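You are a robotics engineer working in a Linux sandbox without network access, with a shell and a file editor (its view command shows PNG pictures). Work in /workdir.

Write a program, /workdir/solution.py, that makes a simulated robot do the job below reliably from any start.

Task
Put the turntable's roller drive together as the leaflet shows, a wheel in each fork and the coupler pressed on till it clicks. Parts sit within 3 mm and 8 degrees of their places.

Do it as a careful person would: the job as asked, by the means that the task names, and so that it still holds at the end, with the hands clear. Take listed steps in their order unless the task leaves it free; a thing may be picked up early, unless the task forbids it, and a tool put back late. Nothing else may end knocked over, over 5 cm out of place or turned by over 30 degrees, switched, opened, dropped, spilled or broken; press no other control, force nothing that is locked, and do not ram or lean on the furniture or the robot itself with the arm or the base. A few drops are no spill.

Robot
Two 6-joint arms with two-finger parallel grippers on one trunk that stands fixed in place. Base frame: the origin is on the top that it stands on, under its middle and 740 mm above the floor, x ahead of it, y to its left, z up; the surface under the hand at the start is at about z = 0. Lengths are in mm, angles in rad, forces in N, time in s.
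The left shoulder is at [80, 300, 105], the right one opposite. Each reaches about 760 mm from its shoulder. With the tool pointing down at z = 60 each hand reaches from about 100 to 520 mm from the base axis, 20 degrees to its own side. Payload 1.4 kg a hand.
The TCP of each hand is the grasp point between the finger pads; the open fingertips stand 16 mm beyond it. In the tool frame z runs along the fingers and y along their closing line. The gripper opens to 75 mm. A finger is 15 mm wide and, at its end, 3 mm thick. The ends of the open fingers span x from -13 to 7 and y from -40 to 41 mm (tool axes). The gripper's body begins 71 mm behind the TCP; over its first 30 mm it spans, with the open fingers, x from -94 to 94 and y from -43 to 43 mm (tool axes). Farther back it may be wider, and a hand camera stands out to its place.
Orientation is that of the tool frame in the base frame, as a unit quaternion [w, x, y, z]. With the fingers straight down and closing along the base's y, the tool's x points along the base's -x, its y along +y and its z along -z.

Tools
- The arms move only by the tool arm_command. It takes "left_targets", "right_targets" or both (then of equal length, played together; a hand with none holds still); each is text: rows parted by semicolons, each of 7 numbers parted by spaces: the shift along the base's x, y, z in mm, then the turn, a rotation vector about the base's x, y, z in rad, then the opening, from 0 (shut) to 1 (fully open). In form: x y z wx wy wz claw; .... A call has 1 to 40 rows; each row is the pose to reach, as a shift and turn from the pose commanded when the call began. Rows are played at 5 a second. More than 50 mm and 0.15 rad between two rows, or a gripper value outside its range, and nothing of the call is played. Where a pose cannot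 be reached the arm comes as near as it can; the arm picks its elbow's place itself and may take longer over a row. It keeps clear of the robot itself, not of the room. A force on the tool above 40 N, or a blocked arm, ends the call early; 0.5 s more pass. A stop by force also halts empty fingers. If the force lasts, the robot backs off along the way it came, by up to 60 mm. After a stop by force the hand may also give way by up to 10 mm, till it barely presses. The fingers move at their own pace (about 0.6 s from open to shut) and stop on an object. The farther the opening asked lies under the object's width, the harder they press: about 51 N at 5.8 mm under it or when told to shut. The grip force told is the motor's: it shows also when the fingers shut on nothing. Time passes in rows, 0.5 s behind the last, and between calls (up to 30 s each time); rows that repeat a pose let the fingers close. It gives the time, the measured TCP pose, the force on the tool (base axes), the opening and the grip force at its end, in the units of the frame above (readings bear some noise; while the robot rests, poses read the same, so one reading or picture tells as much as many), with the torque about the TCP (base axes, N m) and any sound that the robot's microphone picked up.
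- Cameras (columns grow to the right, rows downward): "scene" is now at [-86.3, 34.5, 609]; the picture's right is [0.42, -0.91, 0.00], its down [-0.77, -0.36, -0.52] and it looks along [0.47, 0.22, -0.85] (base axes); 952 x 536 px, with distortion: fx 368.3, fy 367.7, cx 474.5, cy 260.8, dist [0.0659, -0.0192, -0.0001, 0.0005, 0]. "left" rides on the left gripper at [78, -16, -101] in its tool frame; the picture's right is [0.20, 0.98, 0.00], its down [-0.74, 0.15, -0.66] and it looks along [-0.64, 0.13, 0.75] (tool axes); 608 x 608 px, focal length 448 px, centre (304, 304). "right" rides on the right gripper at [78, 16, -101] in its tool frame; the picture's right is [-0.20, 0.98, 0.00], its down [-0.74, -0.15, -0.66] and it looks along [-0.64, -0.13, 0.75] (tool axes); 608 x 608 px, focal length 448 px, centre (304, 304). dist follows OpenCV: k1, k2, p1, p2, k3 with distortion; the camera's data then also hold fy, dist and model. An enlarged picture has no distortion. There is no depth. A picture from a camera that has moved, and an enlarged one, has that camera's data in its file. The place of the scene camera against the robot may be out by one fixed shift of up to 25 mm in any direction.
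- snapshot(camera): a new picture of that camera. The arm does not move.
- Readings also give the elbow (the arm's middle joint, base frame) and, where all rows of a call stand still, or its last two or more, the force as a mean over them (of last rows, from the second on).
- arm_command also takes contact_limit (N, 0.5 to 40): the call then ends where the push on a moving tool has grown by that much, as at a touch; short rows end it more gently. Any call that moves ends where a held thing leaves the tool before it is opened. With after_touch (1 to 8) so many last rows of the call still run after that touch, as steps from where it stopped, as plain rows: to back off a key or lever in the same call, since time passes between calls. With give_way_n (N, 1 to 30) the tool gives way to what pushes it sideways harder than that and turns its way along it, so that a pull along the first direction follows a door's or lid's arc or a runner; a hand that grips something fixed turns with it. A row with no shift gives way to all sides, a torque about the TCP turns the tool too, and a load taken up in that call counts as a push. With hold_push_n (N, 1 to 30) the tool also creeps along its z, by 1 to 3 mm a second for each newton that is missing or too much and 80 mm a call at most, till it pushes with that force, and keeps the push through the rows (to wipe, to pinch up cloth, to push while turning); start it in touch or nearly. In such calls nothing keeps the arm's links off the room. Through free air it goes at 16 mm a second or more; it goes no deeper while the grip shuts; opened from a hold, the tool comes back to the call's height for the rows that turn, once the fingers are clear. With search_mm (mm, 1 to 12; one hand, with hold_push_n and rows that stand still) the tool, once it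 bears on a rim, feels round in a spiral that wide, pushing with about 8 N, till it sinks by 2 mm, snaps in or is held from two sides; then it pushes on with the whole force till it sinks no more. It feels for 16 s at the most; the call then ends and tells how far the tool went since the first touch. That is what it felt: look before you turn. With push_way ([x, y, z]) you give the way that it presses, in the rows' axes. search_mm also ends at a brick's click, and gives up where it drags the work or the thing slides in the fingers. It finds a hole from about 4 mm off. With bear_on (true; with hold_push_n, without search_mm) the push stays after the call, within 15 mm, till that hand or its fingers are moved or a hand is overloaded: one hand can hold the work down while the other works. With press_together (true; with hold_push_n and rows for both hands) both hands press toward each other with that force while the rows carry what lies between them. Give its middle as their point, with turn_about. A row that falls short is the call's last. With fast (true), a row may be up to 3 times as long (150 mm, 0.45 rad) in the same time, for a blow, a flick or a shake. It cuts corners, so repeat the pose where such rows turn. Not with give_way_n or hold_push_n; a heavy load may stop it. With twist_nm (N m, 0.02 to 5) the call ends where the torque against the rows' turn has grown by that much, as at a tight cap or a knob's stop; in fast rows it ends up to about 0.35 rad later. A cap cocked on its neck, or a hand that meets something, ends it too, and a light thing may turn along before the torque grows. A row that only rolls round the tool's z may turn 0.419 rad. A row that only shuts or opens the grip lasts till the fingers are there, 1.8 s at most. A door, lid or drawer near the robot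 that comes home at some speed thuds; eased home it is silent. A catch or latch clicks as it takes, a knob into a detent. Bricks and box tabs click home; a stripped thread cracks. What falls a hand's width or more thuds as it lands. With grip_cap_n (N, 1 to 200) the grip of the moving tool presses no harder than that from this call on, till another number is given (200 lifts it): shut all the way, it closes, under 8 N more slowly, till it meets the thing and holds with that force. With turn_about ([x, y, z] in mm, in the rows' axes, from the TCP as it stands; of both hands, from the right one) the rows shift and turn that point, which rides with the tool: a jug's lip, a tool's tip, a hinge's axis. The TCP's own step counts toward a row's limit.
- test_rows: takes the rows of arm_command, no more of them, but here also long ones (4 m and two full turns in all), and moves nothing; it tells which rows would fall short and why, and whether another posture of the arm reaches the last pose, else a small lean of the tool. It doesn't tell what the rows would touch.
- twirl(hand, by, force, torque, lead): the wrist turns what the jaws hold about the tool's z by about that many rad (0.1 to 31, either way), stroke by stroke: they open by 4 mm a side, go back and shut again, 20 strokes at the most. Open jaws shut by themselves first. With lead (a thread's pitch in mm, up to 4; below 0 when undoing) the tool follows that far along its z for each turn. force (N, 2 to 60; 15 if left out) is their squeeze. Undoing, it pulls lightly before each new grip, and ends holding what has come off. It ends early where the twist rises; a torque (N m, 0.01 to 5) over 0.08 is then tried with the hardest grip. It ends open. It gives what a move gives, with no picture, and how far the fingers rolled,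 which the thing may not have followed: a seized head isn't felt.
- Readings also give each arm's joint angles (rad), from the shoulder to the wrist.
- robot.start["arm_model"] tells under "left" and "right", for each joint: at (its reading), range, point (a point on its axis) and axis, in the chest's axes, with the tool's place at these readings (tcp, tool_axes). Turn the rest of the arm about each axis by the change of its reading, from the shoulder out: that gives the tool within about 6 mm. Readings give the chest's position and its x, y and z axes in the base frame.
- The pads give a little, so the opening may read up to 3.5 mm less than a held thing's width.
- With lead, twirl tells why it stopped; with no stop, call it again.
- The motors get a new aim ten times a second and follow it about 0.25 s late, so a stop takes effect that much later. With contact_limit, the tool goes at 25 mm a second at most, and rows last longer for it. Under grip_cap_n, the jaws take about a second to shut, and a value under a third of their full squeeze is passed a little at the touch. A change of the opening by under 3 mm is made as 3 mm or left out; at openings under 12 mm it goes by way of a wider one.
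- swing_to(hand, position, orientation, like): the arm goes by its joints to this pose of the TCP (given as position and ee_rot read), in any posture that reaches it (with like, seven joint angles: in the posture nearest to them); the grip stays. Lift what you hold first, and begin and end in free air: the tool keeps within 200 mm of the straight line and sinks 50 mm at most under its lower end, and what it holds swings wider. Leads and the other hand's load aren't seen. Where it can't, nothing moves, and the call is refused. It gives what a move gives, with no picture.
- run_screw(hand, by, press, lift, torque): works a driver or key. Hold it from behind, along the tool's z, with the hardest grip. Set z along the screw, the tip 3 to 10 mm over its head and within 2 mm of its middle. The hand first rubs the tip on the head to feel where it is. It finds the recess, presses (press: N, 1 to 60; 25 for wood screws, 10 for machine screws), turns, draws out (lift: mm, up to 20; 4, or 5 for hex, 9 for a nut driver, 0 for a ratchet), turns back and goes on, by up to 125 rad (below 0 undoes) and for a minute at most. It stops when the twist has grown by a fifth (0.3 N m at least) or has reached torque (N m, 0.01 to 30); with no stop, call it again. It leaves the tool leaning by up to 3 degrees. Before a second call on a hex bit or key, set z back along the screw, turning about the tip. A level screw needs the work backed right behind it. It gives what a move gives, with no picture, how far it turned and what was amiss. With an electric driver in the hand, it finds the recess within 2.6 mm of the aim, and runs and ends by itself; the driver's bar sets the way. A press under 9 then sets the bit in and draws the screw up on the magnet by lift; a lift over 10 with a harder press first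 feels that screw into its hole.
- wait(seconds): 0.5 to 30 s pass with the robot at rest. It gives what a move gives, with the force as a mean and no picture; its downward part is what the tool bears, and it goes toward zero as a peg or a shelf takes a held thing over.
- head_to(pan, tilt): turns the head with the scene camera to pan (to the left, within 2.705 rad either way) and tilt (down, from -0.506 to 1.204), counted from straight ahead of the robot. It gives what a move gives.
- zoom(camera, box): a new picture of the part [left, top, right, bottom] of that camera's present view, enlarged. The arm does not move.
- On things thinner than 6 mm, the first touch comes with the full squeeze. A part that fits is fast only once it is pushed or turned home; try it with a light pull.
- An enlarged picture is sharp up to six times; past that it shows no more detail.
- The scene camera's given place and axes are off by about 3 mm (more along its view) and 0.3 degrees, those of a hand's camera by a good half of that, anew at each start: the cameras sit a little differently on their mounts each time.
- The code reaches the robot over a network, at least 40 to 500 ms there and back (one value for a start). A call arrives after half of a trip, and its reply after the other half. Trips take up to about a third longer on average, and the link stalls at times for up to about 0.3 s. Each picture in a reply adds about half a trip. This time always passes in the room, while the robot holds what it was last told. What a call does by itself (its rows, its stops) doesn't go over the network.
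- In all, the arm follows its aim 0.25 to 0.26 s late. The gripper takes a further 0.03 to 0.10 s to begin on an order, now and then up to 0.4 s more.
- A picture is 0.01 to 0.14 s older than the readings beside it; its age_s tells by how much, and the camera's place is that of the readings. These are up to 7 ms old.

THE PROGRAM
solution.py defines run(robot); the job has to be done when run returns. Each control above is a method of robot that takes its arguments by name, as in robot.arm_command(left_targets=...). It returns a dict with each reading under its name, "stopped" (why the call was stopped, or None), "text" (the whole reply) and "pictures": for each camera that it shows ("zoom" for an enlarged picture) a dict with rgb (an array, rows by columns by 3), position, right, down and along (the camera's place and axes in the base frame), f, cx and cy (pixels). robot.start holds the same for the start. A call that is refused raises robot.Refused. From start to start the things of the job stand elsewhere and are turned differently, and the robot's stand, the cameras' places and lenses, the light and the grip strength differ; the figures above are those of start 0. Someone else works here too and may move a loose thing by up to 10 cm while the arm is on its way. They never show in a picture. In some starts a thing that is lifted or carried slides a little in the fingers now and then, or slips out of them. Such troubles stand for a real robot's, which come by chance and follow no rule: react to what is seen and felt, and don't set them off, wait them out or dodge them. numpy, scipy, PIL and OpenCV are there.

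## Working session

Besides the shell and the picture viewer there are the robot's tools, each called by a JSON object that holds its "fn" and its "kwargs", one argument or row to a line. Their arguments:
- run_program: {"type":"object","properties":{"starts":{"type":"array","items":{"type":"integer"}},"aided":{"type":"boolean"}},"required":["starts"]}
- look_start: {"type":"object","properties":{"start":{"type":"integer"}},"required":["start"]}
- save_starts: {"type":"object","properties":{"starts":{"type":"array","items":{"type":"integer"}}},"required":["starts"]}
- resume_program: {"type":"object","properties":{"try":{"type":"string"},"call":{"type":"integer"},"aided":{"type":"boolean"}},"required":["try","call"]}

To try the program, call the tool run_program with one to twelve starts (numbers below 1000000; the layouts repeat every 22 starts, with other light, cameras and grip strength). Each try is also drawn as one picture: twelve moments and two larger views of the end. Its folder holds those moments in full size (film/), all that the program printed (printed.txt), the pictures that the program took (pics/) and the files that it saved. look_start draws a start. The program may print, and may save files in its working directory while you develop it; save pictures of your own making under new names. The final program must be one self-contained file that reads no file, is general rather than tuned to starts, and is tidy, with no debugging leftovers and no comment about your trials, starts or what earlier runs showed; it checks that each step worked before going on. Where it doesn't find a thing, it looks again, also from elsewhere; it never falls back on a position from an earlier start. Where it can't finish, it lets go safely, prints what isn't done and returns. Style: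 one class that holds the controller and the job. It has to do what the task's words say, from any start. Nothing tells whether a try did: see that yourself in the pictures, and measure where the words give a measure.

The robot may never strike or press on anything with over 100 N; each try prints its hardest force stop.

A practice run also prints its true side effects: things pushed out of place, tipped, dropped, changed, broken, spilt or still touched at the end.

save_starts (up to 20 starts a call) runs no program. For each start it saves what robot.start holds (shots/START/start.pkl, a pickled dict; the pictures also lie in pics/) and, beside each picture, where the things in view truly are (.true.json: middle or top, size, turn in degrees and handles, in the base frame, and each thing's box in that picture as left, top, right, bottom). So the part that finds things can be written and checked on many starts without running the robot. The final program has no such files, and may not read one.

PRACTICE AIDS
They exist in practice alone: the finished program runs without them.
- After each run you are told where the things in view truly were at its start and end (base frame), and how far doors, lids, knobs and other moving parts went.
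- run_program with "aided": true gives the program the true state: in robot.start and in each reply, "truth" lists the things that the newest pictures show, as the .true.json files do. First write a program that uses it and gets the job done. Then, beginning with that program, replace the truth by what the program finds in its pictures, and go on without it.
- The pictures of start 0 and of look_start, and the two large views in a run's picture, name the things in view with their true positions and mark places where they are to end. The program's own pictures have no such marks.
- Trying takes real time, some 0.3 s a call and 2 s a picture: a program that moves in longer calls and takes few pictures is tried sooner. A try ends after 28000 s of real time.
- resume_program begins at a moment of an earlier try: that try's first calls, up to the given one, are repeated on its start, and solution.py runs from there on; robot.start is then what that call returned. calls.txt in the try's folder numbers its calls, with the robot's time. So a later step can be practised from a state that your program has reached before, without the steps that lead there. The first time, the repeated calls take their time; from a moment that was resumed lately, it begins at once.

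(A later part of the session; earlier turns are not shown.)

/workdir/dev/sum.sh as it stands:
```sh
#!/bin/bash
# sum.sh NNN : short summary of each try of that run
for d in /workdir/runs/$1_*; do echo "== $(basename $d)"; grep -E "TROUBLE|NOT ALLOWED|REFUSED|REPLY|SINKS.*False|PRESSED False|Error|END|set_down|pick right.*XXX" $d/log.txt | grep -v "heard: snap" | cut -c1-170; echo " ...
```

```bash
cd /workdir && cat src/f_job.py
```

```text
    # ------------------------------------------------------------ handling

    def seats(self, kind, number):
        """The poses that a part may end in."""
        if kind is WHEEL:
            return self.plinth @ self.guide @ FORKS[number] @ kind.likeness
        return self.plinth @ (shift(z=13) if kind is GUIDE else shift(z=23) @ turn("z", -90)) @ kind.likeness

    def fittings(self):
        """The boss and the parts that are seated round it, as obstacles."""
        floor = self.plinth @ self.guide @ shift(z=-13)
        obstacles = [(floor, (0, 0, 10), 14)] + [(floor @ third @ shift(80), (5, 0, 22), 11)
                                                 for third in THIRDS[self.filled()]]
        if (GUIDE.name, 0) in self.seated:
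            obstacles += [(floor, (0, 0, 16), 20)] + [(floor @ third @ shift(x), half, 0) for third in THIRDS
                                                      for x, half in ((45, (27, 6, 7)), (80, (10, 13, 15)))]
        return obstacles

    def grasps(self, arm, kind, pose, seats):
        """Ways to grasp a part: the tool's poses, and what each costs apart from getting there.

        A part that lies badly on the plinth may be taken as it is, to be righted on the open table."""
        twists = turn("z", np.arange(-45, 46, 15) if kind is WHEEL else [0])
        holds = pairs(pairs(turn(kind.axis, np.arange(0, 360, 10)), twists), turn("y", np.arange(-180, 180, 7.5)))
        tools = pose @ holds @ DOWN @ inv(PINCH)
        tools = tools[(lean(tools) < 48) & (np.abs(tools[:, 2, 1]) < 0.37)]
        tips = carry(tools, finger_points(kind.width + 12))[..., 2].min(1)
        lift = (underside(kind, pose) + kind.tip_floor - tips).clip(0)
        tools, lift = shift(z=lift[lift < 5]) @ tools[lift < 5], lift[lift < 5]
        skews = skew(kind, inv(tools) @ pose)
        cramp = (4 - gaps(carry(tools, finger_points(kind.width + 12)), self.fittings()).min(1)).clip(0)
        askew = np.minimum(skews ** 2 / 20, 60 if underside(kind, pose) > FLOOR / 2 else np.inf)
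        onward = np.full(len(tools), 50.0)
        if arm is self.main and skews.min(initial=90) < MOST_SKEW:
            square = skews < MOST_SKEW
            costs = self.rate(arm, pairs(seats, inv(pose) @ tools[square]), kind.width)[0]
            onward[square] = np.minimum(costs.reshape(len(seats), -1).min(0), 50)
        return tools, 3 * lift + 8 * cramp ** 2 + askew + 40 * np.abs(tools[:, 2, 1]) + onward

    def bother(self, arm, kind, pose, seats):
        """The cost of the arm's best grasp of a part."""
        tools, costs = self.grasps(arm, kind, pose, seats)
        return (costs + self.rate(arm, tools, kind.width + 12)[0]).min(initial=np.inf)

    def descend(self, arm, aim, stages):
        """Comes down toward the tool pose that `aim` measures anew after each move, and returns that pose.

        A stage is a height over the pose and the leeway allowed there."""
        goal = aim()
        for height, leeway in stages:
            too_high = 0
            for attempt in range(10):
                mark = shift(z=height) @ goal
                if miss_of(arm, mark, leeway) < 1 + attempt / 8:
                    break
                too_high += (tool_of(arm) - mark)[2, 3] > 3.5
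                if too_high > 4 or attempt == 9:
                    raise RuntimeError("the hand does not come to its mark")
                self.reach(arm, mark, leeway)
                goal = aim()
        return goal

    def settle(self, arm, kind, pose):
        """Puts a part's measured pose into its usual form, and learns from it if it lies plainly on the table."""
        if kind is WHEEL:
            pose = squared(pose, (0, 0, 1))
        if angle(pose[2, 2]) < 9 and abs(underside(kind, pose)) < 20:
            pose = self.learn(arm, pose, underside(kind, pose), kind.spread) @ pose
        return pose

    def pick(self, arm, kind, pose, seats):
        """Grasps the part that was seen at that pose, and lifts it."""
        if not arm.calibrated:
            self.calibrate(arm)
        self.grip(arm, kind.width + 13)
        for stay in (0, 8, 20, 60, 500):
            pose = shift(z=max(0, -underside(kind, pose))) @ pose
            tools, costs = self.grasps(arm, kind, pose, seats)
            change = np.abs(solve(arm, shift(z=HOVER) @ tools)[0] - posture_of(arm))
            best = self.visit(arm, tools, extra=costs + 2 * change[:, 5] + stay * (change.max(1) > 0.2))
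            if stay and change[best].max() <= 0.2:
                break
            view = self.picture(arm)
            pose = self.spot(kind, view, arm, near=pose[:3, 3])
            if pose is None:
                raise RuntimeError(f"the {kind.name} is no longer where it was seen")
            pose = self.settle(arm, kind, pose)
        else:
            raise RuntimeError(f"the hand does not come over the {kind.name}")
        hold = inv(pose) @ tools[best]

        def aim():
            nonlocal pose
            view.camera = tool_of(arm) @ arm.eye
            pose, support = fit([self.close_up(view, arm, pose[:3, 3], kind.reach + 10)], kind, pose, 3, 2)
            if support < kind.enough - 0.08:
                raise RuntimeError(f"the {kind.name} is no longer where it was seen")
            pose = self.settle(arm, kind, pose)
            return pose @ hold

        self.descend(arm, aim, ((22, (4, 4, 5)), (0, (1.8, 2.5, 1.3))))
        held = inv(tool_of(arm)) @ pose
        self.grip(arm, 0, grip_cap_n=kind.squeeze)
        if abs(arm.width - kind.width + 1) > 4:
            raise RuntimeError(f"the fingers did not close on the {kind.name}")
        arm.load = Record(kind=kind, held=pinched(kind, shift(y=-held[1, 3]) @ held), source=tool_of(arm))
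        self.rise(arm, 42)
        self.see_load(arm, view)

    def see_load(self, arm, view):
        """Measures how the part now lies in the fingers; returns the enlarged view of it."""
        kind, tool = arm.load.kind, tool_of(arm)
        view.camera = tool @ arm.eye
        pose = tool @ arm.load.held
        close = self.close_up(view, arm, pose[:3, 3], kind.reach + 12)
        best = fit([close], kind, pose, 0.5, 0.7, reach=0.6)
        if best[1] < 0.9:
            wider = fit([close], kind, pose, (2, 0.3, 2) if kind is WHEEL else 2, 3, reach=2)
            best = wider if wider[1] > best[1] + 0.04 else best
        if best[1] < 0.7:
            turns = pairs(turn("y", [-20, 0, 20]), turn("z", [-15, 0, 15] if kind is WHEEL else [0]))
            trials = tool @ pairs(shift(*block((-4, 0, 4), (0,), (-3, 0, 3, 6)).T) @ PINCH, turns)
            trials = match(close, kind, trials @ inv(PINCH) @ arm.load.held, 0, 2)[:5]
            wider = best_of(fit([close], kind, trial, 3, 8) for trial in trials)
            best = wider if wider[1] > best[1] + 0.04 else best
        if best[1] < kind.enough - 0.1:
            raise RuntimeError(f"the {kind.name} is not to be made out in the fingers")
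        arm.load.held = pinched(kind, inv(tool) @ best[0])
        return close

    def release(self, arm):
        """Opens the fingers a little and rises clear."""
        opening, arm.load = arm.load.kind.width + 10, None
        self.grip(arm, opening)
        self.rise(arm, 48)

    def set_down(self, arm):
        """Stands the held part, as upright as the arm allows, on a bare spot that suits the main arm.

        Failing that, it goes back to where it was taken from."""
        kind, held = arm.load.kind, arm.load.held
        room = room_in(self.bare | bare_table(self.survey(0.3)) | bare_table(self.survey(-0.3)))[::10, ::10]
        spots = TABLE_GRID[::10, ::10]
        main_span, span = (norm(spots[..., :2] - one.points[0, :2], axis=-1) for one in (self.main, arm))
        fuss = (np.abs(main_span - 330) / 6 + (span - 470).clip(0) / 2 + (200 - span).clip(0) / 2
                + norm(spots[..., :2] - tool_of(arm)[:2, 3], axis=-1) / 15 + (kind.reach + 70 - room).clip(0) / 2
                + (280 - norm(spots, axis=-1)).clip(0) / 2)
        fuss[room < kind.reach + 25] = np.inf
        order = np.argsort(fuss, axis=None)[:30]
        poses = pairs(shift(*spots.reshape(-1, 3)[order].T), turn("z", np.arange(0, 360, 30)))
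        onward = self.rate(self.main, shift(z=-underside(kind, np.eye(4))) @ poses @ DOWN @ inv(PINCH), kind.width + 12)
        onward = np.minimum(onward[0], 150).reshape(len(order), -1)
        onward = np.minimum(onward, np.roll(onward, 6, 1)) if kind is WHEEL else np.tile(onward.min(1)[:, None], 12)
        tilts = np.arange(-180, 180, 7.5)
        holds = inv(held) @ PINCH @ turn("y", tilts) @ inv(PINCH)
        useful = lean(holds) <= min(lean(inv(held)) + 0.1, 50)
        lift = -np.minimum(underside(kind, holds @ held), carry(holds, finger_points(kind.width))[..., 2].min(1) - 2)
        tools = pairs(poses, (shift(z=lift) @ holds)[useful])
        costs = np.add.outer(onward + fuss.ravel()[order, None], tilts[useful] ** 2 / 9)
        try:
            goal = tools[self.visit(arm, tools, 40, costs.ravel())]
        except RuntimeError:
            goal = arm.load.source
            self.visit(arm, shift(z=[10]) @ goal, 30)
        self.reach(arm, shift(z=10) @ goal, (3, 3, 3))
        self.follow(arm, solve(arm, shift(z=[-3]) @ goal, posture_of(arm)[None])[0], pace=4)
        self.release(arm)

    def fetch(self, kind, seats):
        """Ends with a part of that kind held squarely in the main hand, by way of the table if need be."""
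        for _ in range(5):
            pose = self.find(kind)
            if kind is WHEEL:
                pose = squared(pose, (0, 0, 1))
            self.park(next(arm for arm in self.arms if arm is not self.main))
            costs = [self.bother(arm, kind, pose, seats) + 20 * (arm is not self.main) for arm in self.arms]
            if np.isinf(min(costs)):
                raise RuntimeError(f"neither hand can take the {kind.name} where it was seen")
            arm = self.arms[np.argmin(costs)]
            if arm is not self.main:
                self.park(self.main)
            self.pick(arm, kind, pose, seats)
            if arm is self.main and skew(kind, arm.load.held) < MOST_SKEW:
                return
            self.set_down(arm)
            self.park(arm)
        raise RuntimeError(f"the {kind.name} does not come squarely into the hand")

    def see_guide(self, views, forks):
        """Measures how the guide, with wheels in these forks, lies in the dish, where it may have turned.

        The first view, the wide one, leads; in the others, a shadow's edge is easily taken for the guide's."""
        whole = Record(skin=[("brown", solids_of(GUIDE) + placed(FORKS[forks], solids_of(WHEEL)[:1]))])

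        def measure(guess):
            slack, tilt = (1.5, 1.5, 0.001), (0.001, 0.001, 3)
            return fit(views, whole, fit(views[:1], whole, guess, slack, tilt, reach=4)[0], slack, tilt, reach=0.6)

        pose, support = measure(self.plinth @ self.guide)
        if support < 0.7:
            trials = match(views[0], whole, self.plinth @ self.guide @ turn("z", np.arange(-57, 60, 3)), 0, 2)
            pose, support = best_of([(pose, support), *map(measure, trials[:2])])
        if support < 0.3 or norm((pose - self.plinth)[:2, 3]) > 4:
            self.seated.discard((GUIDE.name, 0))
            raise RuntimeError("the roller guide is not where it was put")
        self.guide = inv(self.plinth) @ pose

    def insert(self, kind, number):
        """Brings the held part to its seat and lets go of it there."""
        arm, self.unsure = self.main, True
        which = self.visit(arm, self.seats(kind, number) @ inv(arm.load.held))

        def aim():
            view = self.see_plinth(arm)
            close = self.see_load(arm, view)
            if kind is WHEEL:
                views = [without(part, solids_of(kind), tool_of(arm) @ arm.load.held) for part in (view, close)]
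                self.see_guide(views, self.filled())
            return self.seats(kind, number)[which] @ inv(arm.load.held)

        brink = kind.stages[-1][0]
        for x, y in ((0, 0), (0, 0), (0.8, 0), (-0.8, 0), (0, 0.8), (0, -0.8)):
            goal = self.descend(arm, lambda: aim() @ shift(x, y), kind.stages[-1:] if x or y else kind.stages)
            stop = max(0, FLOOR + FORK_TOP - (goal @ FINGERTIP)[2, 3]) if kind is WHEEL else 0
            if self.sinks(arm, goal, brink - 8, 2.5) and self.sinks(arm, goal, stop, max(2.2, 3.5 - stop)):
                if kind is WHEEL:
                    self.square_guide(arm, shift(z=stop) @ goal)
                if kind is not COUPLER or self.press(arm, goal):
                    return self.release(arm)
            self.follow(arm, [self.posture_for(arm, shift(z=brink + 1) @ goal)])
        raise RuntimeError(f"the {kind.name} does not go into its place")

    def sinks(self, arm, goal, height, leeway):
        """Eases the hand down to a height over the goal, and tells whether it got there."""
        self.ease(arm, shift(z=height) @ goal)
        return (tool_of(arm) - goal)[2, 3] < height + leeway

    def square_guide(self, arm, goal):
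        """Turns a guide that has strayed back to its place, by the wheel that is still held in its fork."""
        if abs(heading(self.guide)) > 2.5:
            back = turn("z", -np.clip(heading(self.guide), -12, 12))
            self.ease(arm, self.plinth @ back @ inv(self.plinth) @ goal)
            self.guide = back @ self.guide

    def press(self, arm, goal):
        """Pushes the coupler down, a little harder each time, then takes the push off; tells whether it clicked."""
        self.clicked = False
        postures = solve(arm, shift(z=-np.arange(0, 70, 1.5)) @ goal, np.tile(posture_of(arm), (47, 1)))[0]
        for row in range(2, len(postures), 2):
            self.drive(arm, postures[row - 1:row + 1])
            if self.clicked or arm.push > MOST_PUSH:
                break
        self.drive(arm, postures[row::-2])
        return self.clicked

    def check(self, kind, number):
        """Tells, by a look from where the hand is, whether the guide or a wheel sits in its place."""
        arm = self.main
        view = self.see_plinth(arm)
        if kind is WHEEL:
            self.see_guide([view], sorted({*self.filled(), number}))
        seat = self.seats(kind, number)[0]
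        close = self.close_up(view, arm, seat[:3, 3], kind.reach + 15)
        pose, support = fit([close], kind, seat, (0.5, 0.2, 3) if kind is WHEEL else 2, 3)
        off = inv(seat) @ pose
        self.seated.discard((kind.name, number))
        if support < 0.42 or norm(off[:3, 3] + (0, 0, 0.7)) > 2.6 or max(skew(kind, DOWN @ off), abs(heading(off))) > 7:
            return False
        if kind is GUIDE:
            self.guide = shift(z=13) @ turn("z", heading(off))
        self.seated.add((kind.name, number))
        return True

    def inspect(self, kind, number):
        """Tells whether the guide or a wheel sits in its place, with a second look from the side if need be."""
        turns = np.arange(0, 360, 15)
        for aside in (0, 90):
            tools = shift(z=60) @ self.seats(kind, number)[0] @ turn("z", turns) @ DOWN @ inv(PINCH)
            self.visit(self.main, tools, 0, np.abs((turns - aside + 90) % 180 - 90))
            if self.check(kind, number):
                return True
        return False

    def withdraw(self):
        """Raises the hands from wherever they were stopped. A coupler that has clicked home stays there."""
        for arm in self.arms:
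            if arm.load and arm.load.kind is COUPLER and self.clicked:
                self.release(arm)
            if tool_of(arm)[2, 3] < 100:
                self.rise(arm, min(50, 110 - tool_of(arm)[2, 3]))

    def empty_hands(self):
        for arm in self.arms:
            if arm.load:
                self.set_down(arm)

    # ------------------------------------------------------------ the job

    def filled(self):
        return [number for number in range(3) if (WHEEL.name, number) in self.seated]

    def undone(self):
        return [(kind, number) for kind, number in STEPS
                if not (self.clicked if kind is COUPLER else (kind.name, number) in self.seated)]

    def next_step(self):
        """Fits the next part or, when all are on, looks the wheels over once more; tells whether the job is done."""
        self.withdraw()
        if self.plinth is None:
            self.find_plinth()
        self.empty_hands()
        if not self.undone():
            return all(self.inspect(WHEEL, number) for number in range(3))
        kind, number = self.undone()[0]
        if kind is COUPLER or not (self.unsure and self.inspect(kind, number)):
            self.unsure = False
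            self.fetch(kind, self.seats(kind, number))
            self.insert(kind, number)
            if kind is not COUPLER and not self.check(kind, number):
                raise RuntimeError(f"the {kind.name} does not sit in its place")
        self.unsure = False
        return False

    def run(self):
        troubles = (RuntimeError, ValueError, self.robot.Refused)
        for arm in self.arms:
            with suppress(*troubles):
                self.park(arm, np.degrees(-arm.reading[0]))
        for _ in range(50):
            try:
                if self.setbacks > MOST_SETBACKS or self.next_step():
                    break
                self.setbacks, self.sightings = 0, []
                for arm in self.arms:
                    arm.shunned = arm.shunned[:0]
            except troubles as trouble:
                print(f"Trying again, as {trouble}.")
                self.setbacks += 1
                for arm in self.arms:
                    arm.shunned, arm.trim = np.vstack([arm.shunned, posture_of(arm)]), USUAL_TRIM
        for step in (self.withdraw, self.empty_hands, lambda: self.park(self.main), lambda: self.park(self.main, 50)):
            with suppress(*troubles):
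                step()
        for kind, number in self.undone():
            name = f"wheel {number + 1}" if kind is WHEEL else f"the {kind.name}"
            print(f"Not done: {name} is not in its place.")


def run(robot):
    Assembler(robot).run()
```

```bash
cd /workdir && cat src/e_seeing.py
```

```text
    # ------------------------------------------------------------ looking

    def picture(self, arm=None, box=None):
        """A view from an arm's camera, in which its fingers count as hiding things, or else from the scene camera."""
        camera = arm.side if arm else "scene"
        reply = self.robot.zoom(camera=camera, box=box) if box else self.robot.snapshot(camera=camera)
        picture = reply["pictures"]["zoom" if box else camera]
        if not arm:
            return make_view(picture, self.scene_error @ camera_pose(picture), self.white[camera])
        view = make_view(picture, tool_of(arm) @ arm.eye, self.white[camera])
        view = without(view, [block((-40, 40), (19, 40), (50,))], view.camera, 0)
        return without(view, fingers(arm.width), tool_of(arm)) if arm.calibrated else view

    def close_up(self, view, arm, place, radius):
        """An enlarged view of what lies within the radius of a place in the view."""
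        size = np.array(view.hidden.shape[::-1])
        half = np.clip(radius * magnification(view, shift(*place)), size[1] / 12, size[1] / 2) * size / size[1]
        middle = project(view, place) - view.middle
        middle = middle * (1 + view.bulge * (middle ** 2).sum() / view.focal ** 2) + view.middle
        middle = np.clip(middle, half, size - half)
        return self.picture(arm, [int(value) for value in (*(middle - half), *(middle + half))])

    def calibrate(self, arm):
        """Finds where the hand's camera truly sits, from its view of the open fingers."""
        tool, view = tool_of(arm), self.picture(arm)
        views = [view, self.close_up(view, arm, carry(tool, np.array([[-5.0, 0, 0]]))[0], 50)]
        seen, support = fit(views, Record(skin=[("black", fingers(arm.width))]), tool, 2, 0.1, reach=4)
        if support < 0.4:
            raise RuntimeError(f"the {arm.side} camera does not make out the fingers")
        arm.eye, arm.calibrated = inv(seen) @ tool @ arm.eye, True

    def learn(self, arm, pose, too_high, spread):
        """Corrects the joint readings by a thing that is known to lie level; returns the correction for its pose.

        `spread` tells how exactly its height (mm) and its slopes about its own x and y (degrees) were measured."""
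        before = tool_of(arm)
        slopes = jacobian(arm, links(arm, posture_of(arm)), pose[:3, 3])
        slopes = np.vstack([slopes[2], pose[:3, :2].T @ slopes[3:]])
        miss = np.r_[-too_high, pose[:3, :2].T @ np.cross(pose[:3, 2], (0, 0, 1))]
        doubt = arm.doubt + np.eye(6) * np.radians(0.1) ** 2
        noise = np.diag(np.r_[spread[0], np.radians(spread[1:])] ** 2)
        gain = doubt @ slopes.T @ inv(slopes @ doubt @ slopes.T + noise)
        arm.bias, arm.doubt = arm.bias + gain @ miss, doubt - gain @ slopes @ doubt
        return tool_of(arm) @ inv(before)

    def see_plinth(self, arm, search=False):
        """Measures the plinth, and the guide on it, with the hand's camera; returns the view."""
        view = self.picture(arm)
        bare = without(view, solids_of(arm.load.kind), tool_of(arm) @ arm.load.held, 3) if arm.load else view
        pose, support = (self.plinth, 0) if search else fit([bare], PLINTH, self.plinth, 4, 1.5, reach=4)
        if support < 0.55:
            trials = match(bare, PLINTH, shift(z=np.arange(-15, 16, 5)) @ self.plinth, 40, 2.5)[:3]
            pose, support = best_of(fit([bare], PLINTH, trial, 8, 4, reach=8) for trial in trials)
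            if support < 0.45:
                self.plinth = None
                raise RuntimeError("the plinth is not where it was seen")
        correction = self.learn(arm, pose, pose[2, 3] - FLOOR, (0.3, 0.15, 0.15))
        view.camera = bare.camera = correction @ view.camera
        self.plinth = correction @ pose
        return view

    def supports(self, view):
        """The plinth's top and the table, each with a view in which all else is hidden, the seated parts too."""
        if self.leaflet is not None:
            view = without(view, solids_of(LEAFLET), self.leaflet, 8)
        for seat in self.plinth @ self.guide @ FORKS[self.filled()]:
            view = without(view, [lathe((14, -12), (14, 12))], seat, 2)
        top = shadow(view, solids_of(PLINTH)[2:], self.plinth)
        return [(FLOOR, Record(**{**vars(view), "hidden": view.hidden | (1 - top)})),
                (0, Record(**{**vars(view), "hidden": view.hidden | top}))]

    def spot(self, kind, view, arm=None, near=None):
        """The pose of a loose part of that kind in the view, or None.

        What is only half made out, or what the scene camera keeps reporting in vain, is noted as a hint."""
        places = [place for level, part in self.supports(view)
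                  for place in blobs(part, kind, level)[:2 if level else 4]]
        if near is not None:
            places = sorted((place for place in places if norm(place[:2] - near[:2]) < 150),
                            key=lambda place: norm(place[:2] - near[:2]))
            places.append(np.r_[near[:2], 10 + FLOOR * (near[2] > FLOOR)])
        taken = self.plinth @ self.guide @ FORKS[self.filled()] if kind is WHEEL else []
        for place in places:
            close = self.close_up(view, arm, place, kind.reach + 20)
            pose, support = recognise(close, kind, place, place[2] - 10)
            if support < kind.hint or any(norm((pose - seat)[:2, 3]) < 24 for seat in taken):
                continue
            if support > kind.enough and (arm or sum(norm((pose - old)[:2, 3]) < 15 for old in self.sightings) < 2):
                self.sightings += [] if arm else [pose]
                return pose
            self.hints.append((pose[:3, 3], support))
        return None

    def survey(self, pan):
        """The scene camera's view, with the head turned that far toward the working arm's side."""
        self.read(self.robot.head_to(pan=pan * self.main.outward, tilt=1.05))
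        return self.picture()

    def watch_plinth(self, view):
        """Checks that the scene camera does not show the plinth away from where the hand measured it."""
        trial = match(view, PLINTH, self.plinth[None], 110, 5)[0]
        pose, support = fit([view], PLINTH, trial, (10, 10, 3), (0.3, 0.3, 4), reach=8)
        if support > 0.45 and norm((pose - self.plinth)[:2, 3]) > 16:
            self.plinth = None
            raise RuntimeError("the plinth has been moved")

    def lookouts(self):
        """Views, and the arms that take them.

        The working hand goes by turns to the best hint and to wherever the most table is still unseen."""
        arm, other = sorted(self.arms, key=lambda arm: arm is not self.main)
        span = norm(TABLE_GRID[..., :2] - arm.points[0, :2], axis=-1)
        open_ground = gaps(TABLE_GRID, ARM_BASES + MAST + [
            (self.plinth, (115, 115, 50), 15), (self.leaflet @ shift(200), (200, 210, 50), 15)]) > 0
        bare = self.bare = np.zeros_like(self.bare)
        self.hints, visited = [], []
        for count in range(12):
            if count or self.setbacks:
                view = self.picture(arm)
                bare |= bare_table(view, 380)
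                yield view, arm
            self.park(other, -45 if count % 6 > 2 else 15)
            for pan in (0.3, -0.55, 0.9) if count % 3 == 0 else (0.3,):
                view = self.survey(pan)
                self.watch_plinth(view)
                bare |= bare_table(view)
                yield view, None
            table = cv2.fillConvexPoly(bare * 0, cv2.convexHull(cv2.findNonZero(np.uint8(room_in(bare) > 30))), 1)
            worth = cv2.GaussianBlur(np.float32(open_ground * table * (1 - bare)), (0, 0), 45 / CELL)
            worth *= (room_in(table) > 70) * (span > 120) * (span < 450)
            worth /= 400 + norm(TABLE_GRID[..., :2] - tool_of(arm)[:2, 3], axis=-1)
            hints = [hint for hint in self.hints if all(norm((hint[0] - place)[:2]) > 30 for place in visited)]
            place = best_of(hints)[0] if hints and count % 2 == 0 else TABLE_GRID.reshape(-1, 3)[worth.argmax()]
            visited.append(place)
            open_ground &= norm(TABLE_GRID - place, axis=-1) > 80
            with suppress(RuntimeError):
                self.look_at(arm, place[:2])

    def look_at(self, arm, place):
        """Brings the hand to where its camera looks down on a place."""
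        aside = np.array([0, -70, 70])
        tools = pairs(shift(*place, 130) @ turn("z", np.arange(0, 360, 15)), shift(-20, aside) @ DOWN)
        self.visit(arm, tools, 0, np.tile(np.abs(aside) / 3, 24))

    def find_plinth(self):
        """Finds the plinth and the leaflet behind it, and has the nearer arm take a close look."""
        self.scene_error = np.eye(4)
        for bearing, pan in product((None, 15, -45), (0.3, -0.3)):
            for arm in self.arms if bearing is not None else ():
                self.park(arm, bearing)
            view = self.survey(pan)
            trials = [pose for y in (-280, 0, 280) for pose in
                      match(view, PLINTH, shift(300, y, FLOOR) @ turn("z", np.arange(0, 90, 9)), 150, 6)[:2]]
            pose, support = best_of(fit([view], PLINTH, trial, 25, (0.3, 0.3, 8), reach=8) for trial in trials)
            if support > 0.55:
                break
        else:
            raise RuntimeError("the plinth is not to be seen")
        drop = self.scene_error = shift(z=FLOOR - pose[2, 3])
        view.camera, pose = drop @ view.camera, drop @ pose
        bare = without(view, solids_of(PLINTH), pose, 5)
        behind = shift(pose[0, 3] + 190, pose[1, 3]) @ turn("z", np.arange(-60, 61, 6))
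        trials = [trial for y in (-80, 40, 160) for trial in match(bare, LEAFLET, shift(y=y) @ behind, 66, 6)[:2]]
        self.leaflet, _ = best_of(fit([bare], LEAFLET, trial, (10, 30, 0.5), (0.3, 0.3, 5), 8) for trial in trials)
        self.plinth = pose = pose @ turn("z", 90 * round((heading(self.leaflet) - heading(pose)) / 90))
        arm = self.main = min(self.arms, key=lambda arm: norm(arm.points[0, :2] - pose[:2, 3]))
        self.look_at(arm, pose[:2, 3])
        if not arm.calibrated:
            self.calibrate(arm)
        self.see_plinth(arm, search=True)
        slip = shift(*(self.plinth - pose)[:2, 3])
        self.scene_error, self.leaflet = slip @ self.scene_error, slip @ self.leaflet

    def find(self, kind):
        """Looks for a loose part, with the scene camera and then with the hands' cameras."""
        for view, arm in self.lookouts():
            pose = self.spot(kind, view, arm)
            if pose is not None:
                ray, height = pose[:3, 3] - view.camera[:3, 3], underside(kind, pose)
                return shift(*(ray * (FLOOR * (height > FLOOR / 2) - height) / ray[2])) @ pose
        self.sightings = []
        raise RuntimeError(f"no loose {kind.name} is to be seen")
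```

```bash
cd /workdir && ls runs | tail -15 && dev/sum.sh 052 | head -90; cat dev/hooks.py | head -150
```

```text
051_start1
051_start2
051_start3
052_start155
052_start2201
052_start2202
052_start4402
052_start6600
052_start6602
052_start6604
052_start6617
052_start6620
052_start6621
052_start6624
052_start7701
== 052_start155
[229 284s] set_down left
[373 482s] END real 949 s, cpu 88
   seated: 7 looks: 5 eases: 22 last: [368 472s]    TRUTH pli[323, 360, 30]-80/0 gui[339, 363, 42]-80/0 whe[295, 285, 45]-109/18 whe[271, 421, 45]-49/0 cou[323, 360, 60]160/0
== 052_start2201
[190 220s]    NOT ALLOWED 18 28 [-0.97  0.23  1.56  1.35  1.57  1.35]
[191 220s]    NOT ALLOWED 25 28 [-1.03  0.25  1.52  1.37  1.57  1.59]
[228 261s] set_down left
[390 466s] END real 980 s, cpu 98
   seated: 7 looks: 5 eases: 25 last: [385 456s]    TRUTH pli[323, 360, 30]-80/0 gui[313, 373, 42]40/0 whe[296, 285, 45]-110/18 whe[271, 422, 45]-50/0 cou[323, 360, 60]161/0
== 052_start2202
[97 125s] SINKS 8.5 False 12.1
[210 252s]    NOT ALLOWED 31 36 [ 0.39 -0.32  2.4   1.08  1.57 -0.35]
[210 252s] !! TROUBLE in visit the right arm has no clear posture for its next step
[211 254s] set_down right
[225 273s] TROUBLE NOT SEATED wheel 2 guide h1.0
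[229 279s] TROUBLE NOT SEATED wheel 2 guide h1.2
[354 442s] END real 833 s, cpu 69
   seated: 9 looks: 5 eases: 24 last: [349 433s]    TRUTH pli[265, -218, 30]73/0 gui[253, -229, 42]134/0 whe[208, -273, 45]44/10 whe[246, -140, 45]104/0 whe[342, -240, 45]164/0 cou[265, -218, 60]-109/0
== 052_start4402
[17 27s] !! TROUBLE in find the plinth has been moved
[155 188s]    NOT ALLOWED 24 36 [ 0.68 -0.03  1.93  1.25  1.57 -0.72]
[156 188s]    NOT ALLOWED 14 36 [ 0.06  0.09  1.8   1.25  1.57 -1.12]
[157 188s]    NOT ALLOWED 17 36 [ 0.43  0.02  1.88  1.25  1.57 -0.72]
[158 188s]    NOT ALLOWED 14 36 [ 0.06 -0.08  1.97  1.25  1.57 -1.12]
[159 188s]    NOT ALLOWED 17 36 [ 0.43 -0.08  1.97  1.25  1.57 -0.72]
[160 188s]    NOT ALLOWED 14 36 [ 0.06  0.06  1.72  1.37  1.57 -1.12]
[161 188s]    NOT ALLOWED 17 36 [ 0.43  0.01  1.76  1.37  1.57 -0.72]
[162 188s]    NOT ALLOWED 24 36 [ 0.68 -0.04  1.81  1.36  1.57 -0.72]
[163 188s]    NOT ALLOWED 14 36 [ 0.06 -0.08  1.86  1.37  1.57 -1.12]
[164 188s]    NOT ALLOWED 17 36 [ 0.43 -0.08  1.86  1.37  1.57 -0.72]
[165 188s]    NOT ALLOWED 14 36 [ 0.06  0.06  1.88  1.21  1.57 -1.12]
[166 188s]    NOT ALLOWED 14 36 [ 0.06 -0.27  2.17  1.24  1.57 -1.12]
[167 188s]    NOT ALLOWED 17 36 [ 0.43 -0.28  2.13  1.29  1.57 -0.72]
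[168 188s]    NOT ALLOWED 14 36 [ 0.06 -0.27  2.01  1.41  1.57 -1.12]
[169 188s]    NOT ALLOWED 17 36 [ 0.43 -0.27  2.01  1.4   1.57 -0.72]
[170 188s]    NOT ALLOWED 14 36 [ 0.06 -0.44  2.28  1.3   1.57 -1.12]
[171 188s]    NOT ALLOWED 17 36 [ 0.43 -0.44  2.26  1.32  1.57 -0.72]
[172 188s]    NOT ALLOWED 14 36 [ 0.06 -0.43  2.11  1.46  1.57 -1.12]
[173 188s]    NOT ALLOWED 17 36 [ 0.43 -0.43  2.11  1.46  1.57 -0.72]
[174 188s]    NOT ALLOWED 24 36 [ 0.68 -0.1   2.    1.24  1.57 -0.72]
[175 188s]    NOT ALLOWED 14 36 [ 0.06 -0.07  2.04  1.17  1.57 -1.12]
[324 380s] END real 740 s, cpu 65
   seated: 7 looks: 4 eases: 21 last: [319 370s]    TRUTH pli[296, -267, 30]73/0 gui[284, -278, 42]133/0 whe[238, -322, 45]44/0 whe[277, -189, 45]103/0 cou[296, -267, 60]-108/0
== 052_start6600
[32 33s]    NOT ALLOWED 19 28 [-1.12  0.16  1.63  1.35  1.57  1.76]
[232 275s]    NOT ALLOWED 18 36 [ 0.38 -0.44  2.2   1.38  1.57 -0.11]
[233 275s]    NOT ALLOWED 24 36 [ 0.22 -0.17  2.01  1.3   1.57 -0.24]
[234 275s]    NOT ALLOWED 24 36 [ 0.22 -0.17  1.94  1.38  1.57 -0.24]
[235 275s]    NOT ALLOWED 18 36 [ 0.38 -0.43  2.11  1.46  1.57 -0.11]
[277 343s] END real 609 s, cpu 53
   seated: 7 looks: 2 eases: 21 last: [272 331s]    TRUTH pli[242, 268, 30]91/0 gui[259, 268, 42]-89/0 whe[201, 336, 45]121/0 whe[204, 198, 45]-119/14 cou[242, 268, 60]151/0
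== 052_start6602
[205 287s]    NOT ALLOWED 30 36 [ 0.38 -0.28  2.37  1.07  1.58 -0.37]
[205 287s] !! TROUBLE in visit the right arm has no clear posture for its next step
[206 290s] set_down right
[220 312s] TROUBLE NOT SEATED wheel 2 guide h-0.3
[224 319s] TROUBLE NOT SEATED wheel 2 guide h-0.1
[244 339s]    NOT ALLOWED 31 36 [ 0.37 -0.32  2.4   1.06  1.57 -0.38]
[244 339s] !! TROUBLE in visit the right arm has no clear posture for its next step
[245 342s] set_down right
[259 360s] TROUBLE NOT SEATED wheel 2 guide h-0.3
[263 368s] TROUBLE NOT SEATED wheel 2 guide h-0.1
[286 396s]    NOT ALLOWED 29 36 [ 0.3  -0.46  2.41  1.07  1.51 -0.45]
[286 396s] !! TROUBLE in visit the right arm has no clear posture for its next step
[287 399s] set_down right
[302 429s] TROUBLE NOT SEATED wheel 2 guide h-0.3
[306 437s] TROUBLE NOT SEATED wheel 2 guide h-0.1
[363 519s]    NOT ALLOWED 32 36 [-1.3   0.09  2.35  1.08  1.58 -0.08]
[373 536s] !! TROUBLE in descend something is in the way of the right hand
[378 540s]    NOT ALLOWED 30 36 [-1.04 -0.02  2.4   1.02  1.67 -0.33]
[383 545s]    NOT ALLOWED 32 36 [-1.33 -0.07  2.42  1.    1.58  0.06]
[384 545s]    NOT ALLOWED 29 36 [-1.05 -0.12  2.4   1.06  1.71 -0.34]
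[399 567s] set_down right
[408 583s]    REPLY arm_command stopped in row 1 (right hand): the force on the tool passed its limit at 40 N (the readings are from after the stop); the commanded pose i
[409 585s]    REPLY wait None ['stops so far: 1, the hardest at 40 N']
[409 585s] !! TROUBLE in grip the right arm was stopped: stopped in row 1 (right hand): the force on the tool passed its limit at 40 N (the readings are from after the st
[410 586s]    REPLY swing_to None ['stops so far: 1, the hardest at 40 N']
[411 588s]    REPLY arm_command None ['stops so far: 1, the hardest at 40 N']
[414 592s]    REPLY arm_command None ['stops so far: 1, the hardest at 40 N']
[416 596s]    REPLY arm_command None ['stops so far: 1, the hardest at 40 N']
[420 599s]    REPLY arm_command None ['stops so far: 1, the hardest at 40 N']
[422 601s]    REPLY arm_command None ['stops so far: 1, the hardest at 40 N']
[424 603s]    REPLY arm_command None ['stops so far: 1, the hardest at 40 N']
[426 606s]    REPLY arm_command None ['stops so far: 1, the hardest at 40 N']
[428 608s]    REPLY arm_command None ['stops so far: 1, the hardest at 40 N']
[429 610s]    REPLY arm_command None ['stops so far: 1, the hardest at 40 N']
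[432 616s]    REPLY arm_command None ['stops so far: 1, the hardest at 40 N']
[435 619s]    REPLY arm_command None ['stops so far: 1, the hardest at 40 N']
[438 620s]    REPLY arm_command None ['stops so far: 1, the hardest at 40 N']


# ======== development hooks (not part of the final program)
import os, time, traceback, pickle
np.set_printoptions(precision=2, suppress=True, linewidth=220)
LOG = open('log.txt', 'w', buffering=1); os.makedirs('ov', exist_ok=True)
STATE = Record(n=0, t=0, call=0, pic=0, truth=None, t0=time.time())
MAXTROUBLE = 12
DROPS_ON = 0
def log(*a): print('[%d %.0fs]' % (STATE.call, STATE.t), *a, file=LOG)
def pz(T): return '%s h%.1f t%s' % (T[:3, 3], heading(T), np.degrees(T[:2, 2]))
_fit, _make_view = fit, make_view
def make_view(picture, camera, white):
    v = _make_view(picture, camera, white); v.call = STATE.call; j = STATE.job
    CAMS[v.call] = dict(camera=camera, white=white, plinth=j.plinth, guide=j.guide, leaflet=j.leaflet, arms={a.side: (tool_of(a), a.width, a.load and (a.load.kind.name, a.load.held)) for a in j.arms})
    return v
CAMS = {}
def overlay(views, kind, pose, tag):
    ims = []
    for v in views:
        im = np.ascontiguousarray(np.clip((v.rgb[..., ::-1] / 255.) ** .7 * 290, 0, 255).astype('uint8'))
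        im[v.hidden > 0] = im[v.hidden > 0] * .8 + (40, 0, 0)
        for tone, pts, _ in outline(v, kind, pose, 3):
            for u in project(v, carry(pose, pts)): cv2.circle(im, tuple(np.int32(u * 16)), 10, (0, 255, 0), -1, cv2.LINE_AA, 4)
        cv2.putText(im, tag, (5, 20), 0, .6, (0, 255, 255), 2); ims.append(im)
    cv2.imwrite('ov/%04d_%s.jpg' % (views[-1].call, getattr(kind, 'name', 'whole').split()[-1]), np.hstack(ims))
BEST = {}
def fit(views, kind, pose, *a, **k):
    out = _fit(views, kind, pose, *a, **k); name = getattr(kind, 'name', 'whole')
    key = (views[-1].call, name)
    if out[1] > BEST.get(key, -1):
        BEST[key] = out[1]; overlay(views, kind, out[0], '%d %s %.2f' % (key[0], name, out[1]))
        d = difference(out[0], pose)
        if out[1] > .25: log('   fit', name, '%.2f' % out[1], pz(out[0]), 'moved', d[:3], np.degrees(d[3:]))
    return out
_recognise = recognise
def recognise(view, kind, place, level):
    pose, support = _recognise(view, kind, place, level); log('   REC', kind.name, '%.2f' % support, pose[:3, 3].round(0)); return pose, support
class Spy:
    def __init__(s, r): s.r = r; s.start = r.start; s.Refused = r.Refused
    def __getattr__(s, name):
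        def call(**k):
            STATE.call += 1
            try: r = getattr(s.r, name)(**k)
            except s.Refused as e: log('REFUSED', name, e); STATE.call -= 1; raise
            STATE.t = r.get('time_s', STATE.t)
            if r.get('truth'):
                STATE.truth = r['truth']; th = r['truth']['things'] if isinstance(r['truth'], dict) else r['truth']
                txt = ' '.join('%s%s%d/%d' % (t['name'].split()[-1][:3], [int(x) for x in t['centre']], t['yaw'], t['tilt']) for t in th if t['name'] not in ('leaflet', 'wheel rest'))
                if name == 'snapshot': log('   TRUTH', txt)
            extra = [l for l in r['text'].split('\n') if l and not l.startswith(('time_s', 'left_', 'right_', 'chest', 'head pan', 'left joints', 'right joints'))] if name not in ('snapshot', 'zoom') and name != 'test_rows' else []
            if extra or r.get('stopped'): log('   REPLY', name, r.get('stopped'), extra)
            STATE.last = r if 'time_s' in r else getattr(STATE, 'last', None)
            return r
        return call
def wrap(name, show=None):
    f = getattr(Assembler, name)
    def g(self, *a, **k):
        if not show: log(name, *[getattr(x, 'side', None) or getattr(x, 'name', None) or (x if np.isscalar(x) else '') for x in a])
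        try: r = f(self, *a, **k)
        except RuntimeError as e:
            if not getattr(e, 'seen', 0):
                log('!! TROUBLE in', name, e); e.seen = 1; STATE.n += name != 'look_at'
                if STATE.n > MAXTROUBLE: raise KeyboardInterrupt
            raise
        if show: show(self, r, *a, **k)
        return r
    setattr(Assembler, name, g)
for n in ('park', 'find_plinth', 'find', 'pick', 'release', 'set_down', 'fetch', 'insert', 'press', 'calibrate', 'descend', 'withdraw', 'look_at', 'check', 'inspect'): wrap(n)
wrap('allowed', lambda self, r, arm, p: r == len(p) or log('   NOT ALLOWED', r, len(p), p[r]))
def show_ease(self, r, arm, goal):
    log('   ease', arm.side[0], 'err', (inv(goal @ PINCH) @ tool_of(arm) @ PINCH)[:3, 3] * [1, 1, -1], 'dq', (-r * 1e3).round(0), 'trim', (arm.trim * 1e3).round(0), 'F', STATE.last[arm.side + '_wrist_force'])
wrap('ease', show_ease)
def show_follow(self, r, arm, postures, pace=30):
    d = difference(tool_of(arm) @ PINCH, tool_of(arm, np.array(postures[-1])) @ PINCH)
    log('   follow', arm.side[0], (tool_of(arm) @ PINCH)[:3, 3], 'err', d[:3], 'dq', ((posture_of(arm) - postures[-1]) * 1e3).round(0), 'F', STATE.last[arm.side + '_wrist_force'], 'w', arm.width)
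wrap('follow', show_follow)
wrap('grip', lambda self, r, arm, o, **k: log('grip', arm.side, o, '->', arm.width, STATE.last[arm.side + '_gripper_force']))
wrap('visit', lambda self, r, arm, tools, *a, **k: log('   visit', arm.side, 'lean %.0f' % lean(tools[r]), 'q', posture_of(arm)))
wrap('bother', lambda self, r, arm, *a: log('   bother', arm.side, '%.1f' % r))
def peek(self, tag):
    if False: log('PEEK', tag); self.robot.snapshot(camera=self.main.side)
_grip = Assembler.grip
def grip(self, arm, opening, **k):
    if opening == 32: peek(self, 'before release')
    _grip(self, arm, opening, **k)
    if opening == 32: peek(self, 'opened')
Assembler.grip = grip
wrap('see_load', lambda self, r, arm, view: log('   held', arm.load.held[:3, 3], np.degrees(difference(arm.load.held @ DOWN, np.eye(4))[3:]), 'skew %.1f' % skew(arm.load.kind, arm.load.held)))
wrap('see_plinth', lambda self, r, arm, **k: log('   bias', np.degrees(arm.bias), 'plinth', pz(self.plinth)))
wrap('check', lambda self, r, kind, n: log('SEATED' if r else 'TROUBLE NOT SEATED', kind.name, n, 'guide h%.1f' % heading(self.guide)))
wrap('press', lambda self, r, arm, goal: log('PRESSED', r, 'F', arm.push))
wrap('sinks', lambda self, r, arm, goal, h, l: (log('SINKS', h, r, '%.1f' % (tool_of(arm) - goal)[2, 3]), peek(self, 'sunk')))
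_descend = Assembler.descend
def descend(self, arm, aim, stages):
    def aim2():
        g = aim(); log('   AIM', (inv(g @ PINCH) @ tool_of(arm) @ PINCH)[:3, 3] * [1, 1, -1], np.degrees(difference(tool_of(arm), g)[3:])); return g
    return _descend(self, arm, aim2, stages)
Assembler.descend = descend
RNG = np.random.default_rng(int(time.time() * 1e6) % 2**31 + os.getpid())
_drive = Assembler.drive
DROPPED = []
def drive(self, arm, postures):
    import inspect as I
    stack = [f.function for f in I.stack()]
    if arm.load and len(DROPPED) < DROPS_ON and 'follow' in stack and 'set_down' not in stack and DROPPED.count(arm.load.kind.name) < (2 if arm.load.kind is WHEEL else 1):
        p = {'wheel': 1 / 70, 'coupler': 1 / 22, 'roller guide': 1 / 50}[arm.load.kind.name]
        hit = np.nonzero(RNG.random(len(postures)) < p)[0]
        if len(hit):
            _drive(self, arm, postures[:hit[0] + 1]); DROPPED.append(arm.load.kind.name)
            log('DROP TROUBLE', arm.load.kind.name, (tool_of(arm) @ arm.load.held)[:3, 3], 'plinth', self.plinth[:2, 3])
            load, arm.load = arm.load, None
            _grip(self, arm, load.kind.width + 6); arm.load = load
            _grip(self, arm, 0)
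            postures = postures[hit[0]:]
    _drive(self, arm, postures)
Assembler.drive = drive
FAKE_SLIP = 0
_find_plinth = Assembler.find_plinth
def find_plinth(self):
    _find_plinth(self)
    if FAKE_SLIP and not getattr(STATE, 'faked', 0):
        STATE.faked = 1; a = RNG.uniform(0.6, 2.4); r = RNG.uniform(45, 65); s = shift(r * np.cos(a), r * np.sin(a))
        self.scene_error = s @ self.scene_error; blind = int(os.getcwd()[-1]) % 2
        log('TROUBLE FAKE SLIP', s[:2, 3], 'blind', blind)
        if blind: self.watch_plinth = lambda view: None
Assembler.find_plinth = find_plinth
def run(robot):
    if 'arm_model' not in robot.start or robot.start['time_s'] > 0:
        now = robot.start; R = eval(open('/workdir/dev/resume.txt').read()); spy = Spy(robot)
        spy.start = pickle.load(open('/workdir/shots/%d/start.pkl' % R['start'], 'rb')); job = Assembler(spy); STATE.job = job; job.read(now)
        job.seated = set(R['seated']); job.unsure = False
        for a in job.arms:
            a.opening = 75; job.steps_to(a, a.reading[None]); job.grip(a, 75)
    else: job = Assembler(Spy(robot)); STATE.job = job
    try: job.run()
    except KeyboardInterrupt: print('dev stop')
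    except Exception: log(traceback.format_exc()); raise
    finally:
        pickle.dump(CAMS, open('cams.pkl', 'wb')); log('END real %.0f s, cpu %.0f' % (time.time() - STATE.t0, time.process_time()))
```

```bash
cd /workdir && d=$(ls -d runs/052_6602); ls $d; sed -n 395,415p $d/calls.txt | cut -c1-260; cat $d/printed.txt | head -30
```

```text
__pycache__
dev
pics
runs
shots
solution.py
src
start0ls: cannot access 'runs/052_6602': No such file or directory
sed: can't read /calls.txt: No such file or directory
cat: /printed.txt: No such file or directory
```

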